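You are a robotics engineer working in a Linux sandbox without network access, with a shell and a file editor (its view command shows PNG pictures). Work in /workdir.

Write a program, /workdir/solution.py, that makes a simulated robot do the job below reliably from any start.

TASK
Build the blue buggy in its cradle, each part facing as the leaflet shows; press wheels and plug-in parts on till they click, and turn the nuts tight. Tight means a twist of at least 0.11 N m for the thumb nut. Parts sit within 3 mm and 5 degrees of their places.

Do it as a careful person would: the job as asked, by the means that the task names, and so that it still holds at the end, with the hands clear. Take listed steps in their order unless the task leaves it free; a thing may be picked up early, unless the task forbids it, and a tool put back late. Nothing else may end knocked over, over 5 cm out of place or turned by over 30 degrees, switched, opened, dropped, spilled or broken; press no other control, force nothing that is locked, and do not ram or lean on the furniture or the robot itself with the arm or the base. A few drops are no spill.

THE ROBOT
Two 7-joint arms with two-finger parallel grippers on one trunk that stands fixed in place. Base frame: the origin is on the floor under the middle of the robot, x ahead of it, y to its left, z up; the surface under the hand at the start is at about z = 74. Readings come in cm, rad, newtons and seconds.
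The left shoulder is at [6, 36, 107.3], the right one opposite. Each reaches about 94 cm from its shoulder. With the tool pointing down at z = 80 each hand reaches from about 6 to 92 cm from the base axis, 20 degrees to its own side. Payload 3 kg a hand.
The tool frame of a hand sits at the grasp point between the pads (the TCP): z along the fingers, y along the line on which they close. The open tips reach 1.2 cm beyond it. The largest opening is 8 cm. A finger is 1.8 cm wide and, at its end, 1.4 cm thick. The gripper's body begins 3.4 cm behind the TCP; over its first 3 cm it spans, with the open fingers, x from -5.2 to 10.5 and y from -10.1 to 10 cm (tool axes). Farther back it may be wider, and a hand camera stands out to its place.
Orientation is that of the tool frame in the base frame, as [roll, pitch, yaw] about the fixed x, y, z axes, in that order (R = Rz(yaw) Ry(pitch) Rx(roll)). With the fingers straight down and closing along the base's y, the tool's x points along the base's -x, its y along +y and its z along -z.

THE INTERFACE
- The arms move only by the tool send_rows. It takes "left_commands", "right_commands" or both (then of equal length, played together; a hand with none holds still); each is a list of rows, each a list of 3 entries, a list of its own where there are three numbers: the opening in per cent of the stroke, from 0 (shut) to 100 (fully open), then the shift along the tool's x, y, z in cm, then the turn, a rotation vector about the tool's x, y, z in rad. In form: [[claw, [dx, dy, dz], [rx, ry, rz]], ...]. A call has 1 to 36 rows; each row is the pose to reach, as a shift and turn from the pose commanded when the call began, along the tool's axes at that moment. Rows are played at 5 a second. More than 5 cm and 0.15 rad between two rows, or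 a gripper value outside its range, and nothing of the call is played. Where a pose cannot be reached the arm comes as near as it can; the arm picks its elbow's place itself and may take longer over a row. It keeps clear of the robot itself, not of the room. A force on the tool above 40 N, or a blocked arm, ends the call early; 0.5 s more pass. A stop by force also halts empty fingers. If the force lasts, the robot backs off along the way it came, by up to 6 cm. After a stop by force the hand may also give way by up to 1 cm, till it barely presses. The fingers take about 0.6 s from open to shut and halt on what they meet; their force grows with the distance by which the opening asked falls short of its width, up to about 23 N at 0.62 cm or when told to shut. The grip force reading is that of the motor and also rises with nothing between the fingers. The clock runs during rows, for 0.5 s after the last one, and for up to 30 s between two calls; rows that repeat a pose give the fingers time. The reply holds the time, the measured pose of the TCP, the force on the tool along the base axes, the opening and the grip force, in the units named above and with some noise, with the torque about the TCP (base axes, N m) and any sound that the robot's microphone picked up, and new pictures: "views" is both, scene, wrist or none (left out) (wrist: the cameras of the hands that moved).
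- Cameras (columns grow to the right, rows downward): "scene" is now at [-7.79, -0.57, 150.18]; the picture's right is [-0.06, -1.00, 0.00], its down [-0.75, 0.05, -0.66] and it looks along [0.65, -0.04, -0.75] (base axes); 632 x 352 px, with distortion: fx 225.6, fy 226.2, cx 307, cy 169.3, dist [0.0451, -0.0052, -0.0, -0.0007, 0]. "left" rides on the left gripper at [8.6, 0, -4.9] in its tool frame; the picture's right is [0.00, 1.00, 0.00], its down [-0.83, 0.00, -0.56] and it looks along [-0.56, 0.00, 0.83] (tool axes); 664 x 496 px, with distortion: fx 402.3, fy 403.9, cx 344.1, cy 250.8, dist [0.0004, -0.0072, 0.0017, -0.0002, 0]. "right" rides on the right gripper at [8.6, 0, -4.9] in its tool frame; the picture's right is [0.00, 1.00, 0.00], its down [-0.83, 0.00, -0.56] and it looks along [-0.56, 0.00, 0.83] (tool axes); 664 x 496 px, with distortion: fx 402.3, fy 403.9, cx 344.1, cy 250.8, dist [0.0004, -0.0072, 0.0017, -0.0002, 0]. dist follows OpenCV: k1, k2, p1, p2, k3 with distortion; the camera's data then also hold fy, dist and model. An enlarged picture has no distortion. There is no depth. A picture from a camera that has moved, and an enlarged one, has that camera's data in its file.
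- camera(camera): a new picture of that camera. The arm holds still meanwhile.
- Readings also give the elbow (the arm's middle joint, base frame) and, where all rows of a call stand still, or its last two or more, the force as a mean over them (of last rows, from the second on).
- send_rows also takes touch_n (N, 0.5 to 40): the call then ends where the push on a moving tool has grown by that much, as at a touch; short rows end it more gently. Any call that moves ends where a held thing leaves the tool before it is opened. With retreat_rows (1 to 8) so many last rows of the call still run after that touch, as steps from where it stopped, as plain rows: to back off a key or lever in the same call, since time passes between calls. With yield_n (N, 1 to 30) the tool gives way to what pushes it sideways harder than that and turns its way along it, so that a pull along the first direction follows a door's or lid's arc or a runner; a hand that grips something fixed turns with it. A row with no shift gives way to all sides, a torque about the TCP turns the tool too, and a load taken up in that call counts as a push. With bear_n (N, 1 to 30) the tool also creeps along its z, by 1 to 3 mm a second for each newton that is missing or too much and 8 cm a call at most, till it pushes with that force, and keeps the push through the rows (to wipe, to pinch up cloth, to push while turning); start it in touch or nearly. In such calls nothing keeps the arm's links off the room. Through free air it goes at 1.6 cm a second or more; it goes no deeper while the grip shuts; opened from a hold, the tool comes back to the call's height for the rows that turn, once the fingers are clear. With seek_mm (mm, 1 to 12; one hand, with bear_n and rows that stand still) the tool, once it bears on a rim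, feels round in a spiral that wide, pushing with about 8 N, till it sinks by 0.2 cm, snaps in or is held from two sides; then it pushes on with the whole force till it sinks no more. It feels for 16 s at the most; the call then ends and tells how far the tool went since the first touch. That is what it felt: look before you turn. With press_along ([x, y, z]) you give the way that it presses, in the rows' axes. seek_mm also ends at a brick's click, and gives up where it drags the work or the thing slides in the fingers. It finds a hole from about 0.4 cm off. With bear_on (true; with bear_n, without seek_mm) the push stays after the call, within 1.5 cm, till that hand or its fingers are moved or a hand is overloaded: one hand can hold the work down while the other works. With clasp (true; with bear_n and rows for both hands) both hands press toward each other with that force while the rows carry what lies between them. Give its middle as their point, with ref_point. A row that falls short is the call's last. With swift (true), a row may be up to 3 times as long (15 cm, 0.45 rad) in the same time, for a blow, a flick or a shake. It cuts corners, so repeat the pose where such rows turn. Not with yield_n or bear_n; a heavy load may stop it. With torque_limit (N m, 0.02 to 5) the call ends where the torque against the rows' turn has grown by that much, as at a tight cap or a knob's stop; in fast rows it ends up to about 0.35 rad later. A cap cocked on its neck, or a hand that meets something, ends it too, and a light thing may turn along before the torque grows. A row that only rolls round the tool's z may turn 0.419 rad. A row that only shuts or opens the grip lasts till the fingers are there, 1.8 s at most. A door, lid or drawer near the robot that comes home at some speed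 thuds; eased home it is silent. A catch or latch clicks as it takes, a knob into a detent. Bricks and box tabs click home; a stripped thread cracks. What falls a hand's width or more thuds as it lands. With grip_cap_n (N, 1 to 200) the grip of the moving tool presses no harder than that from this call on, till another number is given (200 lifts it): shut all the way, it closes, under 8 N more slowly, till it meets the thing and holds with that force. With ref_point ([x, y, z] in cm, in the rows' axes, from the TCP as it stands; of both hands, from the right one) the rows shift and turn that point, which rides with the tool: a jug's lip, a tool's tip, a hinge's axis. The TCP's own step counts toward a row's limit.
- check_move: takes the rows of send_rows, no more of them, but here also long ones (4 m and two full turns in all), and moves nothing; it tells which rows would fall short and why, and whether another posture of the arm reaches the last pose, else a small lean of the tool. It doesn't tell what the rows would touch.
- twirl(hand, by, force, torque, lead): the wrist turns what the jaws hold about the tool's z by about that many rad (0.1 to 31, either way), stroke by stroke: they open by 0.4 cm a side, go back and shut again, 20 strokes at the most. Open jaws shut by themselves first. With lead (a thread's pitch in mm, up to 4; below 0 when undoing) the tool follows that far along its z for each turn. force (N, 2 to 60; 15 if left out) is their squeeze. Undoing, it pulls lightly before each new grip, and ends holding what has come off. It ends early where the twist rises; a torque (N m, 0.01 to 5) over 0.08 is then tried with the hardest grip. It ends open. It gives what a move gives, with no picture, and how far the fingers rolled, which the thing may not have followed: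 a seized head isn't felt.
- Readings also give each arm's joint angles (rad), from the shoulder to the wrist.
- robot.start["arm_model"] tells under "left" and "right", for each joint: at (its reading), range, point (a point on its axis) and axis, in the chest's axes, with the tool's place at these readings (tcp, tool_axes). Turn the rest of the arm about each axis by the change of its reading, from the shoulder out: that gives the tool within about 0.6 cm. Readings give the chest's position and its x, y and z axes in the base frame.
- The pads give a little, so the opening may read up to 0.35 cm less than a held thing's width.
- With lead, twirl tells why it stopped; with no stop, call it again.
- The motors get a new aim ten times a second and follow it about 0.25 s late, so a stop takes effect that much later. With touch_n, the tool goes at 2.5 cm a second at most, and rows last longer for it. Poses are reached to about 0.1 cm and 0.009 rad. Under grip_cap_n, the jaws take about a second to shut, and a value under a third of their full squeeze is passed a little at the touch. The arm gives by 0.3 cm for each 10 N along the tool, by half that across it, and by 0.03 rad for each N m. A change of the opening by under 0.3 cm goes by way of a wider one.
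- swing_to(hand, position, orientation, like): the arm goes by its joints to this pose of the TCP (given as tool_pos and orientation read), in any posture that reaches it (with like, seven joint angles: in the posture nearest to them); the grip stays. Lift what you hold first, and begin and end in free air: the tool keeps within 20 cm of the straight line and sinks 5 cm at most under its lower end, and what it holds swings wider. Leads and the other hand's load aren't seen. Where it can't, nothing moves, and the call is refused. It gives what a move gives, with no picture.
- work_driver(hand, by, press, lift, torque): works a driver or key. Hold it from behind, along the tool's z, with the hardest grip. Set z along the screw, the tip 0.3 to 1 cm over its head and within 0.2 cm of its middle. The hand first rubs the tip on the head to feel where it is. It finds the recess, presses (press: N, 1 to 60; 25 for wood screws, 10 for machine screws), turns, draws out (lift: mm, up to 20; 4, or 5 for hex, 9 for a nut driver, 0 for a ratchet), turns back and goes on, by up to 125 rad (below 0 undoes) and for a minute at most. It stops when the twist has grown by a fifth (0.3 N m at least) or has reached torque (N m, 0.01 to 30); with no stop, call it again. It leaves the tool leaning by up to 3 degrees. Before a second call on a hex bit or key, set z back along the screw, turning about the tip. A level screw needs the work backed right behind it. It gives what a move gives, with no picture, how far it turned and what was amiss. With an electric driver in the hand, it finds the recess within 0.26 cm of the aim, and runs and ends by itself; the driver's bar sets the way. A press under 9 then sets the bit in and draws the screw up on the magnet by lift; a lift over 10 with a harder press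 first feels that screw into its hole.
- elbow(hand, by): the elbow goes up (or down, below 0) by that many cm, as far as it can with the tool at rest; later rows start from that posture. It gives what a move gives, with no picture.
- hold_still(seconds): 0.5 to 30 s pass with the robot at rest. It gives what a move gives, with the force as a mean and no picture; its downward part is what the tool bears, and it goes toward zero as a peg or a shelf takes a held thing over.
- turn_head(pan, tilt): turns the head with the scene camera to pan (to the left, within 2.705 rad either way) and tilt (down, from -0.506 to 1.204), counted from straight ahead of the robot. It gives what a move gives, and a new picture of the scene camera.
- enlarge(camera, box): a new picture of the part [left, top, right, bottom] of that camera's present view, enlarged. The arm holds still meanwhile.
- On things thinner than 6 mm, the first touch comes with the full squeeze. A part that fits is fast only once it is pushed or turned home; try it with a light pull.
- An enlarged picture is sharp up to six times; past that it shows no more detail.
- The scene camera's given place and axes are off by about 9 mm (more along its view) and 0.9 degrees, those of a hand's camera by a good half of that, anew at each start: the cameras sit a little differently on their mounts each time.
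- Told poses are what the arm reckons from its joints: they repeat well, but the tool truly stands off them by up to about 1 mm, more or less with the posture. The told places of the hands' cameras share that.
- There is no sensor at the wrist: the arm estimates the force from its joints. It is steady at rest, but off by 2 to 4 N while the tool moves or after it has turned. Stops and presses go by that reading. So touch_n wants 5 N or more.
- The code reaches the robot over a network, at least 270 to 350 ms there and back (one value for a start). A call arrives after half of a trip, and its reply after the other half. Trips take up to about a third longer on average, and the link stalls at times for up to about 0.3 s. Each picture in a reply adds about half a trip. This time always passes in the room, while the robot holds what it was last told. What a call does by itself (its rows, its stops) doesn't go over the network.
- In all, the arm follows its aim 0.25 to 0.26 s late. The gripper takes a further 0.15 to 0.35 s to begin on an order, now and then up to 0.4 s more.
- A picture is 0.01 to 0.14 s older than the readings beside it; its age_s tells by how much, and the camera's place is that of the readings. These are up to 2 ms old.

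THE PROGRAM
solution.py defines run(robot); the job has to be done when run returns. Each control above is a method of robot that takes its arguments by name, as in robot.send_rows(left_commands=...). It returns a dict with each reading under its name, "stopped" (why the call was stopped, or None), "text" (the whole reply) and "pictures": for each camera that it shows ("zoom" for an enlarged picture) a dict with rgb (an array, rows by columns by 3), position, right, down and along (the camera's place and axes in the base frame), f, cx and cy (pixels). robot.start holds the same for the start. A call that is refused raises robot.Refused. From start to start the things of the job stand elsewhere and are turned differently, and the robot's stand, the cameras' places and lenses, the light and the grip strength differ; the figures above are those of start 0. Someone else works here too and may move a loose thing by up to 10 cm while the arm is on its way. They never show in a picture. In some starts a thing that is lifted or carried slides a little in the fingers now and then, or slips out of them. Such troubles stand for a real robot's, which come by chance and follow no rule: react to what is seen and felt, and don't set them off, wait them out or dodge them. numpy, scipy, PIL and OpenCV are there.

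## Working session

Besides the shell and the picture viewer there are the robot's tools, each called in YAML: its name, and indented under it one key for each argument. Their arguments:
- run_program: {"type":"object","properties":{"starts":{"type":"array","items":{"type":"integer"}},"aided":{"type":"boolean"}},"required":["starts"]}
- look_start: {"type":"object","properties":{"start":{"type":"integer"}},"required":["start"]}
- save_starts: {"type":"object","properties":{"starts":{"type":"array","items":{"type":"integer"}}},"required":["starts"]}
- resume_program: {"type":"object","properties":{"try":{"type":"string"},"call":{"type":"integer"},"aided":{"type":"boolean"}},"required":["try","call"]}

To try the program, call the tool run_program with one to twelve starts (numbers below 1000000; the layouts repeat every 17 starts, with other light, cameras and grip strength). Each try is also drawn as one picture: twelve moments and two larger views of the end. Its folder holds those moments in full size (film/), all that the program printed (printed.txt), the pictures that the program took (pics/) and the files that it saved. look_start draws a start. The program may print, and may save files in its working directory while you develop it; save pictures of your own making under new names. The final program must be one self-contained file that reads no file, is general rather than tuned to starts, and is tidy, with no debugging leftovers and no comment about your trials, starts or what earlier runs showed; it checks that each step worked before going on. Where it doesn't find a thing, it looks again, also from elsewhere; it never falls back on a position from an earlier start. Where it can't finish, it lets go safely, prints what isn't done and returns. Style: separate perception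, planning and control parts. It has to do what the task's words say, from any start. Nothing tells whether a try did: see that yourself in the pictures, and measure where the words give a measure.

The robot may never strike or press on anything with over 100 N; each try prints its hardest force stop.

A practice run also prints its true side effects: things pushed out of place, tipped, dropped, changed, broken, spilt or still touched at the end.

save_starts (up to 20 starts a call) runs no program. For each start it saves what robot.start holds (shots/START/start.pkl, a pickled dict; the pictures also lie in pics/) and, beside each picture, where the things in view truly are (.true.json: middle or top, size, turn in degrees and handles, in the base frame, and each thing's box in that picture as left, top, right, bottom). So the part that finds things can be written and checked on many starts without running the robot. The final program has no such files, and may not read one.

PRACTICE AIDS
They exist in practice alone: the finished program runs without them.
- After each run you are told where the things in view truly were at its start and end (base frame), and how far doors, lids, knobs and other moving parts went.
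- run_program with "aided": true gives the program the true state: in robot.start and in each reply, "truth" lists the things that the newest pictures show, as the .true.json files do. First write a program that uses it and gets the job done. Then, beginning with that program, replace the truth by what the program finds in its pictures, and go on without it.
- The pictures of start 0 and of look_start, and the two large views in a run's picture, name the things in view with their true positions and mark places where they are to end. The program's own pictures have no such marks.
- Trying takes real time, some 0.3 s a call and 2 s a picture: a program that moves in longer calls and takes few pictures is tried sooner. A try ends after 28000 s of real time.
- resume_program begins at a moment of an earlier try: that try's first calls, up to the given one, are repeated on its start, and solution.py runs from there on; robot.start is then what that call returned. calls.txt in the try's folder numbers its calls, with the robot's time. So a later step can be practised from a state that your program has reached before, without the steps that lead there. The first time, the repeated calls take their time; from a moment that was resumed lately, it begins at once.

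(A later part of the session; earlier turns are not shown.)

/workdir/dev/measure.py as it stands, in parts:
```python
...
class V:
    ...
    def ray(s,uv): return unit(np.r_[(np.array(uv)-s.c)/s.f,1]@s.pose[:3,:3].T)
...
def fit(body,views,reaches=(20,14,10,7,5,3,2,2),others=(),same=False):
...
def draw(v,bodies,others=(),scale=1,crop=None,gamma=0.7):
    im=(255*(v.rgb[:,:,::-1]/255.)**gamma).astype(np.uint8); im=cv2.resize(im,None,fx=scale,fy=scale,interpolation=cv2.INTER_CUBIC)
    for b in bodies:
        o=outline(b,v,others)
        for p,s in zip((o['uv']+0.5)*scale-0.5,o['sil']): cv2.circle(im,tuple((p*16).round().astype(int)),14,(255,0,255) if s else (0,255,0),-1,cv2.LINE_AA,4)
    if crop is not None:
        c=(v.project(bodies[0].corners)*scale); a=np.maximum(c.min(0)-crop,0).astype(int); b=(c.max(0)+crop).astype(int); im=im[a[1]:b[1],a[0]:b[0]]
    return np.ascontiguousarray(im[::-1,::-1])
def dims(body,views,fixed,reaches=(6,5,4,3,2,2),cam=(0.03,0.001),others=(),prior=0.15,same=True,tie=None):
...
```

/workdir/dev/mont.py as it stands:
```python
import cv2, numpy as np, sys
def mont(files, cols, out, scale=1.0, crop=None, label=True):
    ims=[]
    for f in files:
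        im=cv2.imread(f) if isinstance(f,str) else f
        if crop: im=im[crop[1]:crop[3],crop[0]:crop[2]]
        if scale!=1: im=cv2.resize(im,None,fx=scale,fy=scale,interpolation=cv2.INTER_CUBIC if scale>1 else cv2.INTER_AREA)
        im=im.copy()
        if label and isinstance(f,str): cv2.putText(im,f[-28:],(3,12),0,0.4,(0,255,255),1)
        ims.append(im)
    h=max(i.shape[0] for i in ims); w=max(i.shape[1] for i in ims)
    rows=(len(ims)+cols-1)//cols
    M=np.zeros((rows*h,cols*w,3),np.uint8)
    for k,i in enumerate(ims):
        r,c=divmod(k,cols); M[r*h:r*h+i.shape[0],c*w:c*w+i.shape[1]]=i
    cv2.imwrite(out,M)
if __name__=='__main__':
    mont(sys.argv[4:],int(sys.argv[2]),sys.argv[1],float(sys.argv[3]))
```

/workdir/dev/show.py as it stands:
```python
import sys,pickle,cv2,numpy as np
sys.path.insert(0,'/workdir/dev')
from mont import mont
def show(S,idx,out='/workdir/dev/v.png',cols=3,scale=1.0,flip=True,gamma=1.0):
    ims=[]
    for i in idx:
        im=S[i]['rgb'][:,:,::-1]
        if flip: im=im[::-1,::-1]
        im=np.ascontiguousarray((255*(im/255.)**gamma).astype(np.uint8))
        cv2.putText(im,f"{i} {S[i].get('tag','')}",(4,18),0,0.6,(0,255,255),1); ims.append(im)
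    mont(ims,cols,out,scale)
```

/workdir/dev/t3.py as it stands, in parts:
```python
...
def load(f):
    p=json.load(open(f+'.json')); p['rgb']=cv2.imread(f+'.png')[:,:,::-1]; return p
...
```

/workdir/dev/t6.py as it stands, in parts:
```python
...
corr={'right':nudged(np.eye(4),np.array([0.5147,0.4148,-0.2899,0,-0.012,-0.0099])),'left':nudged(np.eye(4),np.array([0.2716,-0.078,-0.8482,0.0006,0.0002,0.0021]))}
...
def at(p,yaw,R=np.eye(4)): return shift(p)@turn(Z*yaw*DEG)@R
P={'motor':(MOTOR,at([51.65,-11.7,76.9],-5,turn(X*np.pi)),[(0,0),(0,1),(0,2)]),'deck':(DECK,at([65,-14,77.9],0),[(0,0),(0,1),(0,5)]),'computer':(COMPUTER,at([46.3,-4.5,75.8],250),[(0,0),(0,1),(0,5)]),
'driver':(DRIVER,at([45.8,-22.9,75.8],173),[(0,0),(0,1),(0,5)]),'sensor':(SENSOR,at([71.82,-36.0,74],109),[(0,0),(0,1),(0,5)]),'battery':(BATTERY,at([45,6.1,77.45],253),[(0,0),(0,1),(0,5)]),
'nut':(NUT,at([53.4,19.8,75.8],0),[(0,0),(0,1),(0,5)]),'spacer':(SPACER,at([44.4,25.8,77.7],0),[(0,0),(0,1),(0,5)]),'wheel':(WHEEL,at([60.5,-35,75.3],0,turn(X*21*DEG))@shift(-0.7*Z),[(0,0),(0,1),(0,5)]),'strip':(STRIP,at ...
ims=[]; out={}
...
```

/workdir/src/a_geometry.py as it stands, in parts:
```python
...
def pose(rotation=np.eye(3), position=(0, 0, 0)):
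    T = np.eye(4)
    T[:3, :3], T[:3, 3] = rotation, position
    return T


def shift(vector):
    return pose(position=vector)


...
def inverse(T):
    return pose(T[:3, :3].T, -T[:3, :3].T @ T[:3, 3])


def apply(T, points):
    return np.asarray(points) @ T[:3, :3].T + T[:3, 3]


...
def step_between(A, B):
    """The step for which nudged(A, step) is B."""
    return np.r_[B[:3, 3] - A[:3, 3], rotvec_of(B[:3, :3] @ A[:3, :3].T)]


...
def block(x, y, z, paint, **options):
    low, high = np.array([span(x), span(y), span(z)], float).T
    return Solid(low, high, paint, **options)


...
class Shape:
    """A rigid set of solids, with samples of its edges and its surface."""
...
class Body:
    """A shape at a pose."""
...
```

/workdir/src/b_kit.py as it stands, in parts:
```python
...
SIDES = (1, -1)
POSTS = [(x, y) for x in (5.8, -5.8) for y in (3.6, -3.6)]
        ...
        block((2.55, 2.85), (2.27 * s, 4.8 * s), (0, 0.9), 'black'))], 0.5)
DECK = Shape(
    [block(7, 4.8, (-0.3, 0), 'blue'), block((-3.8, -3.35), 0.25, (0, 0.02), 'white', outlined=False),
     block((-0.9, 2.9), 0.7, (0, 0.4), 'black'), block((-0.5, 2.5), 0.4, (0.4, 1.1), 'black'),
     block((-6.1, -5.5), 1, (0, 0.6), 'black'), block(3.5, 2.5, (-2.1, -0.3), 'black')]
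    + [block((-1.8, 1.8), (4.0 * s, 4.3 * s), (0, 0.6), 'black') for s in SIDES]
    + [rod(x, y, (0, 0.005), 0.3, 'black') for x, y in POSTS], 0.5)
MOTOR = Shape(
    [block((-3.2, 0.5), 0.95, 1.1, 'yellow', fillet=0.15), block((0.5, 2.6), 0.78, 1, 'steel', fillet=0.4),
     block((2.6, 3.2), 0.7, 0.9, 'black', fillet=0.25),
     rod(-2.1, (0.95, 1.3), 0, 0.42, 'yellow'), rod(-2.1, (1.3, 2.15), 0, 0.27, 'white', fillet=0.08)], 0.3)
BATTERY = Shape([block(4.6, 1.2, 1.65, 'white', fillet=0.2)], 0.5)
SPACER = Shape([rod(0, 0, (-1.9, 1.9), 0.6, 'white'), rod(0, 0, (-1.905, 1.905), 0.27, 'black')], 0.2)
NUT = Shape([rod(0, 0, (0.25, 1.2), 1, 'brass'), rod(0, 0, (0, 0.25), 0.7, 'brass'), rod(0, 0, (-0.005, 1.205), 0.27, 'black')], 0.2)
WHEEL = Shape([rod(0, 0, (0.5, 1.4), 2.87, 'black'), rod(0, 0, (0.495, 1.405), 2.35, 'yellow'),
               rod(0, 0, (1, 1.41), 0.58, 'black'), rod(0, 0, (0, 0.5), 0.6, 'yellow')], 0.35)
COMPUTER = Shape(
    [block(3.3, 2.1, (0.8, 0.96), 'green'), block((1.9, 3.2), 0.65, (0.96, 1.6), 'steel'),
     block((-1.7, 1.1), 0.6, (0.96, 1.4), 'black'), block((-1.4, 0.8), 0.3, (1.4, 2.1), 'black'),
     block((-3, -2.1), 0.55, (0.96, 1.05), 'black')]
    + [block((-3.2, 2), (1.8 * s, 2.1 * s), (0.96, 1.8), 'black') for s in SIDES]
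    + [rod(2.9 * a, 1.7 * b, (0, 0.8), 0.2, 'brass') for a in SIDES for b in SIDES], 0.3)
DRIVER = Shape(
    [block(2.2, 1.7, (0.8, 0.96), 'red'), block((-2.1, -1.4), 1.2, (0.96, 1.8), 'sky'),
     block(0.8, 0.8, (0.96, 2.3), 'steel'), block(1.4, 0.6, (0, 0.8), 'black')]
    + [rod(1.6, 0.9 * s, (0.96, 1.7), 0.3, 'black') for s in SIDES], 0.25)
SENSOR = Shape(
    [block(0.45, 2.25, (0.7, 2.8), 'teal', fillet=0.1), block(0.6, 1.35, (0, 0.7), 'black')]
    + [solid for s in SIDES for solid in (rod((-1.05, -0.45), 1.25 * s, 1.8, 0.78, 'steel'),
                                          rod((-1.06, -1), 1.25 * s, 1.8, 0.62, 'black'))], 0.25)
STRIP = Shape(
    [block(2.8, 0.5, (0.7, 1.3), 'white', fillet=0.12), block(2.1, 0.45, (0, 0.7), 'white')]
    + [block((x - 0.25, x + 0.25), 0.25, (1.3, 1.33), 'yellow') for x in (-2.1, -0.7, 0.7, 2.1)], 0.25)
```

run_program:
  starts: [0]
  aided: true

```text
start 0: the program ran to its end; ended at 237 s after 146 calls; force stops 1, the hardest at 40 N; side effects: none; picture: runs/004_start0/film.png
truly, at the start (base frame, cm): drive motor middle [51.6, 14.4, 76.9], turned 5.0 degrees; drive motor middle [51.6, -12.3, 76.9], turned 175.0 degrees; buggy battery middle [45.0, 6.1, 77.4], turned 163.0 degrees; deck spacer middle [62.5, 34.9, 77.7], turned 143.0 degrees; deck spacer middle [68.9, -6.2, 77.7], turned 107.0 degrees; deck spacer middle [41.5, 28.0, 75.9], turned 170.0 degrees; deck spacer middle [44.4, 25.8, 77.7], turned -173.0 degrees; upper deck middle [65.0, -14.0, 77.4], turned -90.0 degrees; drive wheel middle [78.9, 33.1, 74.7], turned 90.0 degrees; drive wheel middle [60.5, -35.0, 75.3], turned -146.0 degrees; thumb nut middle [53.4, 19.8, 76.4], turned 65.0 degrees; thumb nut middle [59.0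, 33.5, 76.4], turned 174.0 degrees; thumb nut middle [58.1, 24.1, 76.4], turned -110.0 degrees; thumb nut middle [45.7, 17.4, 76.4], turned -11.0 degrees; computer board middle [46.3, -4.5, 76.8], turned 160.0 degrees; driver board middle [45.8, -22.9, 76.9], turned 83.0 degrees
truly, at the end (base frame, cm): drive motor middle [51.3, 15.2, 76.9], turned 5.0 degrees; drive motor middle [51.3, -11.5, 76.9], turned 175.0 degrees; buggy battery middle [44.7, 6.9, 77.4], turned 163.0 degrees; deck spacer middle [62.2, 35.7, 77.7], turned 143.0 degrees; deck spacer middle [68.6, -5.4, 77.7], turned 107.0 degrees; deck spacer middle [41.5, 28.0, 75.9], turned 170.0 degrees; deck spacer middle [44.1, 26.6, 77.7], turned -173.0 degrees; upper deck middle [64.8, -14.0, 77.4], turned -90.0 degrees; drive wheel middle [78.9, 33.1, 74.7], turned 90.0 degrees; drive wheel middle [60.4, -34.9, 75.2], turned -144.0 degrees; thumb nut middle [53.1, 20.0, 76.4], turned 68.0 degrees; thumb nut middle [58.7, 34.3, 76.4], turned 174.0 degrees; thumb nut middle [57.8, 24.9, 76.4], turned -110.0 degrees; thumb nut middle [45.4, 18.2, 76.4], turned -11.0 degrees; computer board middle [45.9, 1.3, 77.9], turned 153.0 degrees; range finder middle [71.5, -36.0, 75.4], turned 18.0 degrees
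USER       PID %CPU %MEM    VSZ   RSS TTY      STAT START   TIME COMMAND
root         1  0.3  0.3  66728 14232 ?        S<Ll 21:07   0:04 /process_api --firecracker-init --addr 0.0.0.0:2024 --max-ws-buffer-size 32768 --bloc

computer 4.16 22.7 [-0.01 -0.07 -0.02]
driver 0.0 17.1 [  0.7   16.12 -22.79]
STOP stopped in row 3 (right hand): the force on the tool passed its limit at 40 N (the readings are from after the stop); the commanded pose is now the measured one
sensor 1.47 22.2 [-0.24  0.65 -0.66]
deck 0.74 23.2 [-0.1  -0.02 -0.43]
wheel 5.73 22.9 [-0.01  0.03  0.03]
STOP stopped in row 12 (left hand): the arm was blocked; the commanded pose is now the measured one
strip 1.06 23.1 [ 0.   -0.01 -0.05]
STOP stopped in row 8 (left hand): the arm was blocked (forearm on something outside); the commanded pose is now the measured one
nut 1.82 22.5 [0.04 0.04 0.01]
```

```bash
cd /workdir && python3 - <<'E'
import sys; sys.path.insert(0,'dev')
from show import *
S=pickle.load(open('runs/004_start0/shots.pkl','rb'))
for i,s in enumerate(S):
    if s['tag'][:2] in('ho','ha') or S[i-1]['tag'][:2]=='ha': print(i,s['tag'],s['tool'][:3,3].round(1),s['read']['right_joint angles'],s['read']['left_joint angles'],s['read']['left_elbow'])
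show(S,[i for i,s in enumerate(S) if s['tag'][:2] in('ha','un') and 'driver' not in s['tag']],'dev/v2.png',cols=6,scale=0.48,gamma=0.65)
E
```

```text
0 hover_computer [46.2 -4.4 81.3] [0.438, 0.38, 0.206, 2.346, -0.169, 0.429, -0.429] [0.103, -0.487, 0.133, 2.539, 0.07, 1.087, 0.188] [-1.6, 35.69, 139.09]
1 hand_computer [46.3 -4.5 97.4] [0.386, 0.021, 0.281, 2.316, -0.014, 0.805, -0.538] [0.103, -0.487, 0.133, 2.539, 0.07, 1.087, 0.188] [-1.6, 35.69, 139.09]
2 under_computer [ 48.   12.6 109.9] [0.335, -0.035, -0.099, 2.505, 1.648, 1.285, -2.459] [0.897, -0.368, -0.574, 2.485, 0.887, 0.86, -1.815] [6.41, 42.61, 139.31]
5 hover_driver [ 47.1  -6.7 100.2] [0.421, -0.134, 0.136, 2.512, 1.037, 0.576, -1.588] [0.037, -0.614, 0.812, 2.258, 0.29, 1.025, 0.44] [-7.8, 30.51, 136.41]
6 hand_driver [ 47.1  -6.8 100.1] [0.421, -0.134, 0.136, 2.517, 1.044, 0.567, -1.587] [0.037, -0.614, 0.812, 2.258, 0.29, 1.025, 0.44] [-7.8, 30.51, 136.41]
7 under_driver [ 47.9  12.6 109.8] [0.34, -0.037, -0.101, 2.505, 1.646, 1.283, -2.452] [0.689, -0.33, -0.387, 2.478, 0.962, 0.923, -1.861] [5.69, 40.32, 139.68]
16 hover_sensor [ 71.7 -36.   80.3] [-0.136, 0.707, 0.147, 1.773, -0.161, 0.672, -0.229] [-0.061, -0.684, 0.876, 2.255, 0.389, 1.049, 0.367] [-9.51, 28.7, 135.11]
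17 hand_sensor [ 71.8 -36.3  95.6] [-0.148, 0.456, 0.168, 1.745, -0.11, 0.958, -0.246] [-0.061, -0.684, 0.876, 2.255, 0.389, 1.049, 0.367] [-9.41, 28.71, 135.1]
18 under_sensor [ 48.   12.6 110. ] [-0.332, -0.045, 0.565, 2.505, 1.656, 1.302, -2.456] [0.538, -0.312, -0.246, 2.47, 1.004, 0.958, -1.888] [5.18, 38.8, 139.78]
21 hover_deck [ 66.1 -14.1  83.1] [0.168, 0.613, 0.192, 1.864, -0.173, 0.677, 0.459] [-0.14, -0.744, 0.922, 2.246, 0.466, 1.082, 0.312] [-10.61, 27.0, 133.9]
22 hand_deck [ 66.  -14.   98.6] [0.147, 0.368, 0.227, 1.805, -0.094, 0.984, 0.412] [-0.14, -0.744, 0.922, 2.246, 0.466, 1.082, 0.312] [-10.61, 27.0, 133.9]
23 under_deck [ 48.   12.6 109.9] [-0.15, -0.044, 0.386, 2.505, 1.653, 1.293, -2.452] [0.403, -0.3, -0.126, 2.463, 1.03, 0.997, -1.901] [5.01, 37.62, 139.89]
26 hover_wheel [78.9 33.1 79.4] [-0.124, -0.565, 0.066, 2.677, 0.037, 1.025, -0.086] [-0.424, 1.061, 0.646, 1.351, -0.703, 0.96, 0.386] [36.11, 44.21, 116.9]
27 hand_wheel [78.9 33.  95.4] [-0.124, -0.565, 0.066, 2.677, 0.037, 1.025, -0.086] [-0.476, 0.833, 0.747, 1.342, -0.571, 1.189, 0.316] [33.01, 43.61, 124.09]
28 under_wheel [ 48.  -12.6 109.9] [0.827, -0.353, -0.511, 2.482, 0.913, 0.881, -1.834] [-1.276, 1.044, 1.477, 2.44, -0.545, 0.216, -0.497] [21.88, 60.11, 122.48]
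31 hover_strip [60.8 39.9 79.7] [-0.002, -0.644, 0.838, 2.258, 0.328, 1.035, 0.415] [-0.942, 0.726, 0.831, 2.142, -0.901, 0.674, -0.801] [25.71, 52.8, 127.21]
32 hand_strip [60.8 39.8 95.6] [-0.002, -0.644, 0.838, 2.257, 0.328, 1.035, 0.415] [-1.267, 0.457, 1.251, 2.162, -0.562, 0.915, -1.005] [18.4, 49.21, 134.52]
33 under_strip [ 48.  -12.6 110. ] [0.637, -0.321, -0.34, 2.475, 0.984, 0.937, -1.878] [-1.536, 0.853, 1.646, 2.48, -0.171, 0.613, -1.234] [14.99, 59.08, 128.61]
36 hover_nut [53.4 19.7 81.4] [-0.089, -0.696, 0.894, 2.248, 0.408, 1.065, 0.349] [-0.461, 0.49, 0.719, 2.342, -0.675, 0.522, 0.798] [26.57, 40.2, 132.29]
37 hand_nut [53.5 19.9 97.2] [-0.089, -0.695, 0.894, 2.248, 0.408, 1.066, 0.349] [-0.829, -0.007, 1.155, 2.351, 0.01, 0.796, 0.326] [13.7, 33.2, 138.9]
38 under_nut [ 48.  -12.6 109.9] [0.492, -0.309, -0.206, 2.47, 1.018, 0.967, -1.902] [-0.024, -0.042, 0.26, 2.506, 1.651, 1.297, -2.452] [12.7, 34.0, 139.2]
```

View /workdir/dev/v2.png

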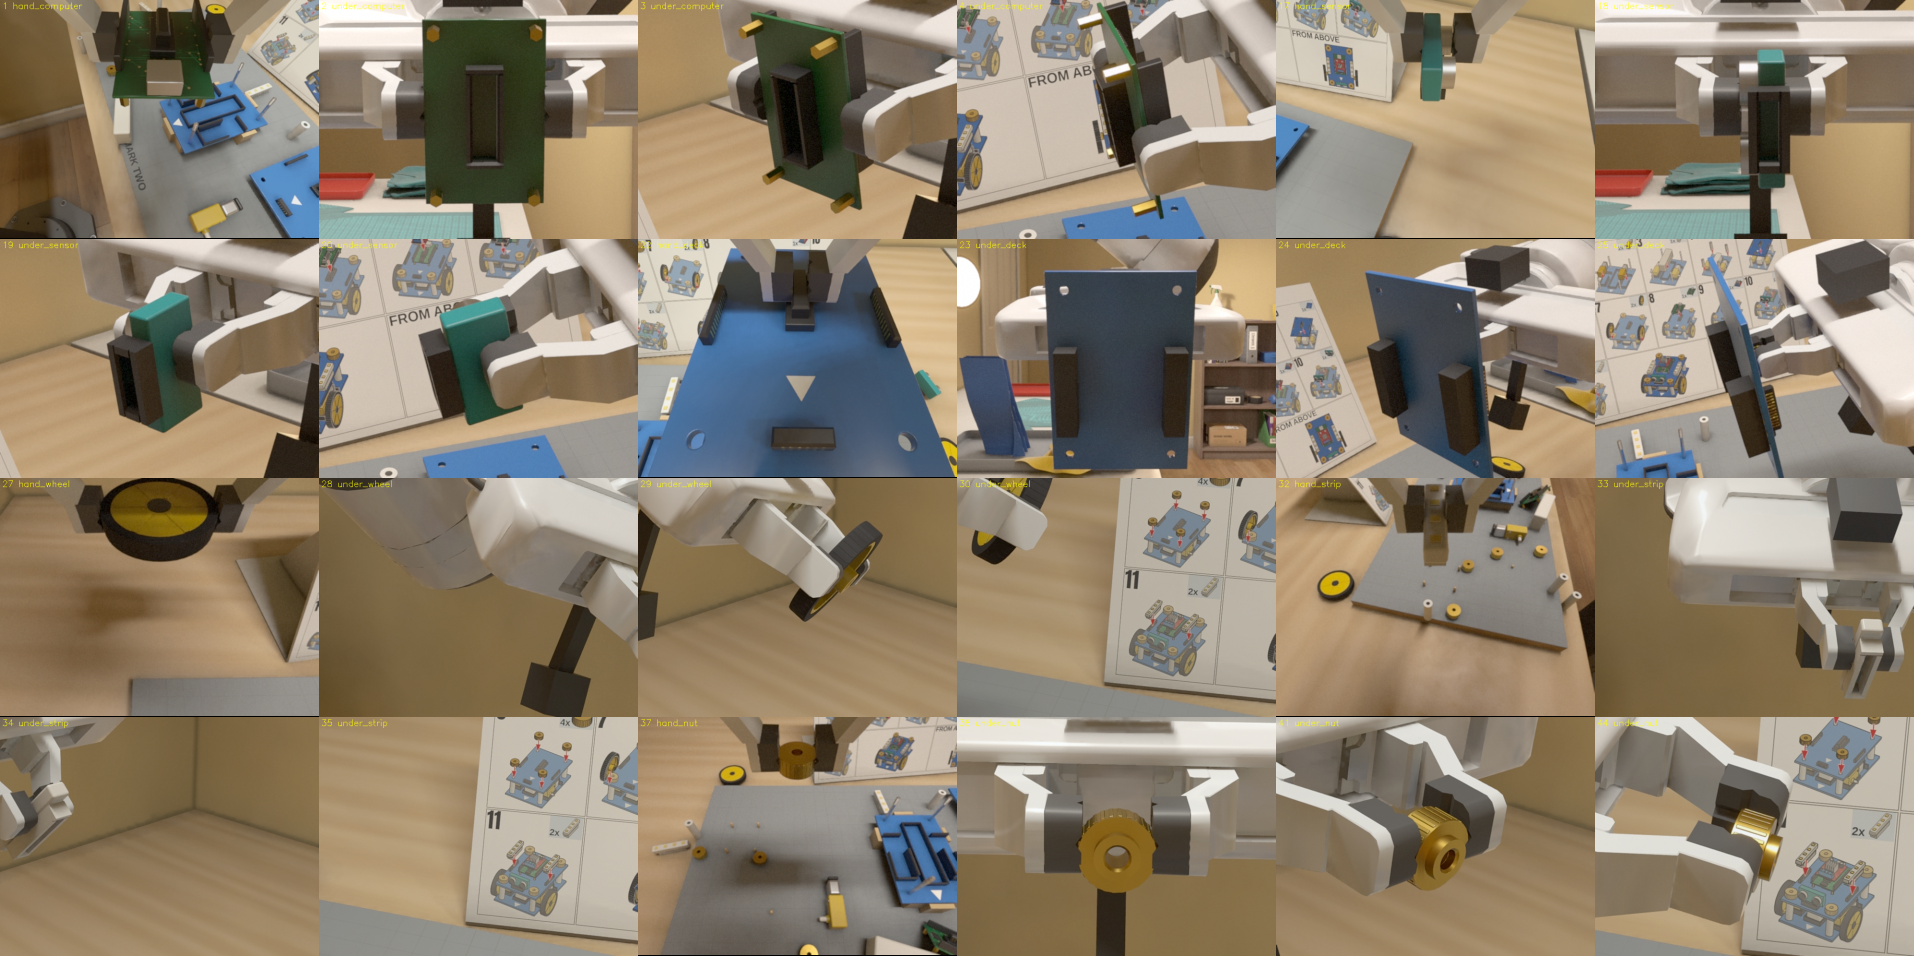

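```bash
cd /workdir
cat > dev/t7.py <<'E'
exec(open('/workdir/dev/measure.py').read())
S=pickle.load(open('runs/004_start0/shots.pkl','rb')); corr,P=pickle.load(open('dev/poses0.pkl','rb'))
def tool(r,h): return pose(Rotation.from_euler('xyz',r[h+'_orientation']).as_matrix(),r[h+'_tool_pos'])
def grip(g):
    g=g/2
    return Shape([block(2.0,10.1,(-8,-3.4),'white'),block(3.15,5,(-10,-6),'white'),rod(0,0,(-16,-10),4.5,'white'),block((7.6,10.6),1.5,(-8,-4.5),'black')]+
      [b for s in SIDES for b in(block(1.1,(g*s,(g+0.9)*s),(-1.1,1.2),'black'),block(1.1,((g+0.9)*s,(g+1.4)*s),(-1.1,1.2),'white'),block(1.1,((g+0.2)*s,(g+2.6)*s),(-3.4,-2.8),'white'))],0.2)
ims=[]
for i in (39,40,42,43,45,46):
    s=S[i]; v=V(s,corr['right']); b=Body(grip(s['read']['left_finger_gap']),tool(s['read'],'left'))
    im=draw(v,[b],scale=0.95 if 'dist' not in s else 1.3); ims.append(im if 'dist' not in s else im[130:601,100:731])
mont([ims[i] for i in(0,2,4,1,3,5)],3,'dev/v.png')
E
python3 dev/t7.py
```

```text
(no output)
```

View /workdir/dev/v.png

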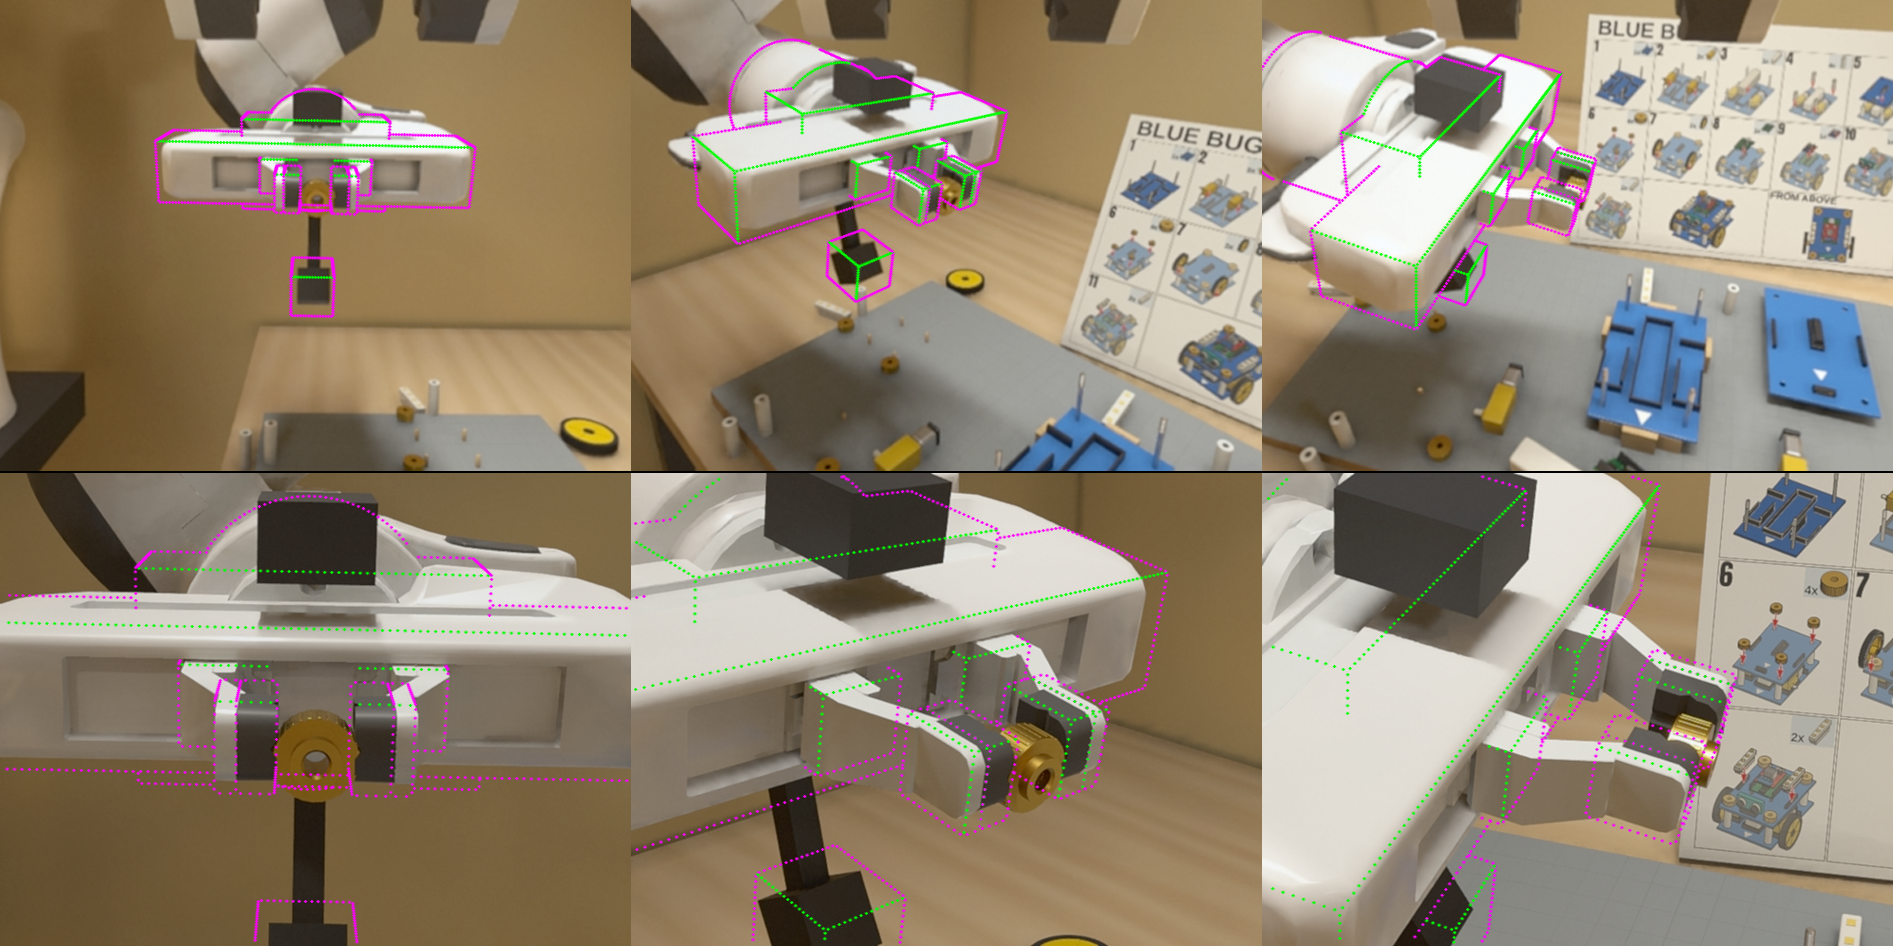

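```bash
cd /workdir && python3 - <<'E'
s=open('src/b_kit.py').read()
a=s.index('DECK =')
s=s[:a]+'''DECK = Shape(
    [block(7, 4.8, (-0.4, 0), 'blue', fillet=0.06), block((-3.8, -3.35), 0.25, (0, 0.02), 'white', outlined=False),
     block((-0.9, 2.9), 0.7, (0, 0.5), 'black'), block((-0.5, 2.5), 0.4, (0.5, 1.1), 'black'),
     block((-6.1, -5.5), 1, (0, 0.6), 'black')]
    + [block((-1.8, 1.8), (4.0 * s, 4.4 * s), (0, 0.6), 'black') for s in SIDES]
    + [block((-4.2, 1.6), (2.8 * s, 4.2 * s), (-2, -0.4), 'black') for s in SIDES]
    + [rod(x, y, (0, 0.005), 0.29, 'black') for x, y in POSTS], 0.5)
MOTOR = Shape(
    [block((-3.2, 0.6), 0.95, 1.1, 'yellow', fillet=0.2), block((0.6, 2.7), 0.8, 1, 'steel', fillet=0.45),
     block((2.7, 3.2), 0.7, 0.9, 'black', fillet=0.2),
     rod(-2.1, (0.95, 1.35), 0, 0.43, 'yellow'), rod(-2.1, (1.25, 2.15), 0, 0.27, 'white', fillet=0.1)], 0.3)
BATTERY = Shape([block(4.6, 1.2, 1.65, 'white', fillet=0.25)], 0.5)
SPACER = Shape([rod(0, 0, (-1.9, 1.9), 0.6, 'white'), rod(0, 0, (-1.905, 1.905), 0.27, 'black')], 0.2)
NUT = Shape([rod(0, 0, (0.3, 1.2), 1, 'brass'), rod(0, 0, (0, 0.3), 0.55, 'brass'), rod(0, 0, (-0.005, 1.205), 0.28, 'black')], 0.2)
WHEEL = Shape([rod(0, 0, (0.4, 1.4), 2.9, 'black'), rod(0, 0, (0.395, 1.405), 2.4, 'yellow'),
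               rod(0, 0, (1, 1.41), 0.6, 'black'), rod(0, 0, (0, 0.4), 0.6, 'yellow')], 0.35)
COMPUTER = Shape(
    [block(3.3, 2.1, (0.8, 0.96), 'green'), block((1.95, 3.25), 0.7, (0.96, 1.7), 'steel'),
     block((-1.8, 1.0), 0.6, (0.96, 1.4), 'black'), block((-1.5, 0.7), 0.3, (1.4, 2.0), 'black'),
     block((-3, -2.1), 0.55, (0.96, 1.1), 'black'), block(1.8, 0.7, (0.1, 0.8), 'black')]
    + [block((-3.1, 1.9), (1.82 * s, 2.1 * s), (0.96, 1.8), 'black') for s in SIDES]
    + [rod(2.9 * a, 1.7 * b, (0, 0.8), 0.21, 'brass') for a in SIDES for b in SIDES], 0.3)
DRIVER = Shape(
    [block(2.2, 1.7, (0.8, 0.96), 'red'), block((-2.05, -1.35), 1.2, (0.96, 1.8), 'sky'),
     block(0.8, 0.8, (0.96, 2.3), 'steel'), block(1.38, 0.58, (0, 0.8), 'black')]
    + [rod(1.6, 0.9 * s, (0.96, 1.7), 0.32, 'black') for s in SIDES], 0.25)
SENSOR = Shape(
    [block(0.45, 2.2, (0.8, 2.9), 'teal', fillet=0.1), block(0.58, 1.28, (0, 0.8), 'black')]
    + [solid for s in SIDES for solid in (rod((-1.05, -0.45), 1.25 * s, 1.85, 0.75, 'steel'),
                                          rod((-1.06, -1), 1.25 * s, 1.85, 0.6, 'black'))], 0.25)
STRIP = Shape(
    [block(2.8, 0.5, (0.8, 1.4), 'white', fillet=0.12), block(2.08, 0.48, (0, 0.8), 'white')]
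    + [block((x - 0.25, x + 0.25), 0.25, (1.4, 1.43), 'yellow') for x in (-2.1, -0.7, 0.7, 2.1)], 0.25)
'''
open('src/b_kit.py','w').write(s)
E
sed -i 's/at(\[60.75,39.85,74\],105)/at([60.8,39.95,74],104)/; s/at(\[51.65,-11.7,76.9\],-5/at([51.62,-11.73,76.9],0/; s/\[65,-14,77.9\]/[65,-14,77.8]/' dev/t6.py && python3 dev/t6.py strip sensor motor battery
cat > dev/t8.py <<'E'
exec(open('/workdir/dev/measure.py').read())
S=pickle.load(open('runs/004_start0/shots.pkl','rb')); corr,P=pickle.load(open('dev/poses0.pkl','rb'))
def tool(r,h): return pose(Rotation.from_euler('xyz',r[h+'_orientation']).as_matrix(),r[h+'_tool_pos'])
def tri(obs):
    A=0;b=0
    for i,uv in obs:
        v=V(S[i],corr['right']); d=v.ray([663-uv[0],495-uv[1]]); P=np.eye(3)-np.outer(d,d); A=A+P; b=b+P@v.pose[:3,3]
    return apply(inverse(tool(S[i]['read'],'left')),np.linalg.solve(A,b)).round(2)
z=lambda c,x,y:((x-631*c)/0.95,(y-472)/0.95); f=lambda c,x,y:((x-631*c+100)/1.3,(y+130)/1.3)
print('box low front',tri([(40,z(0,258,583)),(43,z(1,849,578)),(46,z(2,1478,616))]),tri([(40,z(0,376,585)),(43,z(1,944,561)),(46,z(2,1529,558))]))
print('box low back',tri([(43,z(1,765,536)),(46,z(2,1335,572))]),'top front',tri([(40,z(0,258,500)),(43,z(1,853,498)),(46,z(2,1481,528))]))
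print('pilot tip',tri([(39,f(0,413,117)),(42,f(1,670,150))]))
print('finger',tri([(40,z(0,180,664)),(43,z(1,808,682)),(46,z(2,1482,722))]),tri([(40,z(0,215,730)),(43,z(1,955,785)),(46,z(2,1690,770))]))
ims=[]
for n,sh,idx in(('computer',COMPUTER,(2,3,4)),('deck',DECK,(23,24,25)),('nut',NUT,(38,41,44)),('wheel',WHEEL,(29,))):
    vs=[V(S[i],corr[S[i]['hand']]) for i in idx]; b=Body(sh,S[idx[0]]['part']@shift(Z*(0.3 if n=='deck' else 0))); print(n,np.round(fit(b,vs,(25,20,14,10,7,5,3)),2), step_between(np.eye(4),inverse(S[idx[0]]['part'])@b.pose).round(2))
    b.shape=Shape([sh.solids[i] for i in {'computer':(0,5,8,9,10,11),'deck':(0,7,8),'nut':(0,1,2),'wheel':(0,1,3)}[n]],0.3)
    dims(b,vs,[(0,0),(0,1),(0,2)],reaches=(14,10,8,6,5,4,3,2,2),cam=(0.05,0.0005))
    im=draw(vs[0],[b],crop=15); s=min(400/im.shape[1],330/im.shape[0]); ims.append(draw(vs[min(1,len(vs)-1)],[b],scale=s,crop=15*s))
S=pickle.load(open('runs/003_start0/shots.pkl','rb'))
ims+=[cv2.resize(np.ascontiguousarray(S[i]['rgb'][::-1,::-1,::-1]),None,fx=.6,fy=.6) for i in(62,63)]
ims+=[cv2.imread('dev/v.png')[-330:,:400],cv2.resize(cv2.imread('dev/leaflet.png')[165:430,800:1120],None,fx=1.25,fy=1.25)]
mont(ims,4,'dev/v2.png')
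E
python3 dev/t8.py
```

```text
motor [0.51 0.73]
   yellow  [-3.200,0.605] [-0.950,0.947] [-1.100,1.117]
   steel  [0.597,2.718] [-0.817,0.804] [-1.000,1.023]
   black  [2.741,3.207] [-0.727,0.714] [-0.931,0.913]
   yellow rod [-2.533,-1.669] [0.950?,1.356] [-0.441,0.423]
   white rod [-2.376,-1.835] [1.286,2.133] [-0.282,0.260]
  med res 0.22 pos [ 51.62 -11.72  76.91] rpy [-179.8   -0.1    0. ]
sensor [0.68 0.45]
   teal  [-0.450,0.450] [-2.200,2.208] [0.793,2.900]
   black  [-0.397,0.580] [-1.379,1.384] [-0.008,0.796]
   steel rod [-1.058,-0.455] [0.503,2.010] [1.092,2.598]
   black rod [-1.064,-1.004] [0.657,1.859] [1.245,2.447]
   steel rod [-1.057,-0.454] [-2.003,-0.496] [1.091,2.599]
   black rod [-1.063,-1.003] [-1.851,-0.649] [1.245,2.447]
  med res 0.12 pos [ 71.8  -36.    74.03] rpy [ -0.1   0.1 108.6]
battery [0.75 0.43]
   white  [-4.600,4.595] [-1.200,1.176] [-1.658,1.650]
  med res 0.14 pos [45.02  6.15 77.44] rpy [   0.2   -0.  -106.5]
strip [0.22 1.27]
   white  [-2.800,2.766] [-0.500,0.425] [0.980,1.400]
   white  [-2.308,1.951] [-0.225,0.539] [-0.120,0.836]
   yellow  [-2.509,-1.861] [-0.296,0.206] [1.377,1.407]
   yellow  [-0.982,-0.512] [-0.302,0.264] [1.343,1.373]
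   yellow  [0.493,0.746] [-0.441,0.089] [1.439,1.469]
   yellow  [1.636,2.210] [-0.418,0.048] [1.392,1.422]
  med res 0.54 pos [61.03 40.19 74.03] rpy [-16.8   0.1 103.9]
box low front [-2.98 -1.51 -4.59] [-2.98  1.66 -4.58]
box low back [-2.98 -1.54 -8.17] top front [-5.14 -1.52 -4.67]
pilot tip [  1.02   0.72 -18.52]
finger [-1.09 -3.37 -3.55] [-0.46 -2.28  1.09]
computer [0.52 0.73] [-0.01 -0.05 -0.06 -0.01  0.    0.  ]
   green  [-3.300,3.267] [-2.100,2.094] [0.800,0.952]
   black  [-1.766,1.704] [-0.638,0.642] [0.118,0.780]
   brass rod [2.729,3.117] [1.532,1.920] [0.022,0.817]
   brass rod [2.674,3.095] [-1.926,-1.505] [0.020,0.790]
   brass rod [-3.125,-2.728] [1.516,1.913] [-0.001,0.787]
   brass rod [-3.136,-2.732] [-1.928,-1.524] [-0.036,0.771]
  med res 0.38 pos [ 48.01  -6.44 103.65] rpy [ -1.   80.3 -90.8]
deck [0.5  0.66] [-0.27  0.01 -0.38  0.01  0.01 -0.  ]
   blue  [-7.000,7.019] [-4.800,4.774] [-0.400,-0.005]
   black  [-3.680,1.899] [2.848,4.474] [-1.953,-0.416]
   black  [-3.686,1.900] [-4.256,-2.874] [-1.946,-0.421]
  med res 0.2 pos [ 48.    -6.44 102.49] rpy [  1.1 -78.9  89. ]
nut [0.42 0.87] [-0.27  0.04  0.08 -0.01 -0.   -0.47]
   brass rod [-1.000,1.002] [-1.000,1.002] [0.300,1.218]
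   brass rod [-0.602,0.604] [-0.598,0.607] [0.004,0.300?]
   black rod [-0.357,0.357] [-0.354,0.360] [0.003,1.205?]
  med res 0.25 pos [ 47.99   6.65 103.61] rpy [  77.9  -29.4 -173.4]
wheel [0.75 0.16] [ 0.01 -0.06  0.05  0.01 -0.    0.07]
   black rod [-2.900,2.914?] [-2.900,2.914?] [0.400,1.370]
   yellow rod [-2.368,2.367?] [-2.365?,2.370?] [0.411?,1.405?]
   yellow rod [-0.645,0.654?] [-0.650?,0.649?] [-0.024,0.400?]
  med res 0.13 pos [ 58.77  14.22 100.31] rpy [-36.5 -44.6 -24.6]
```

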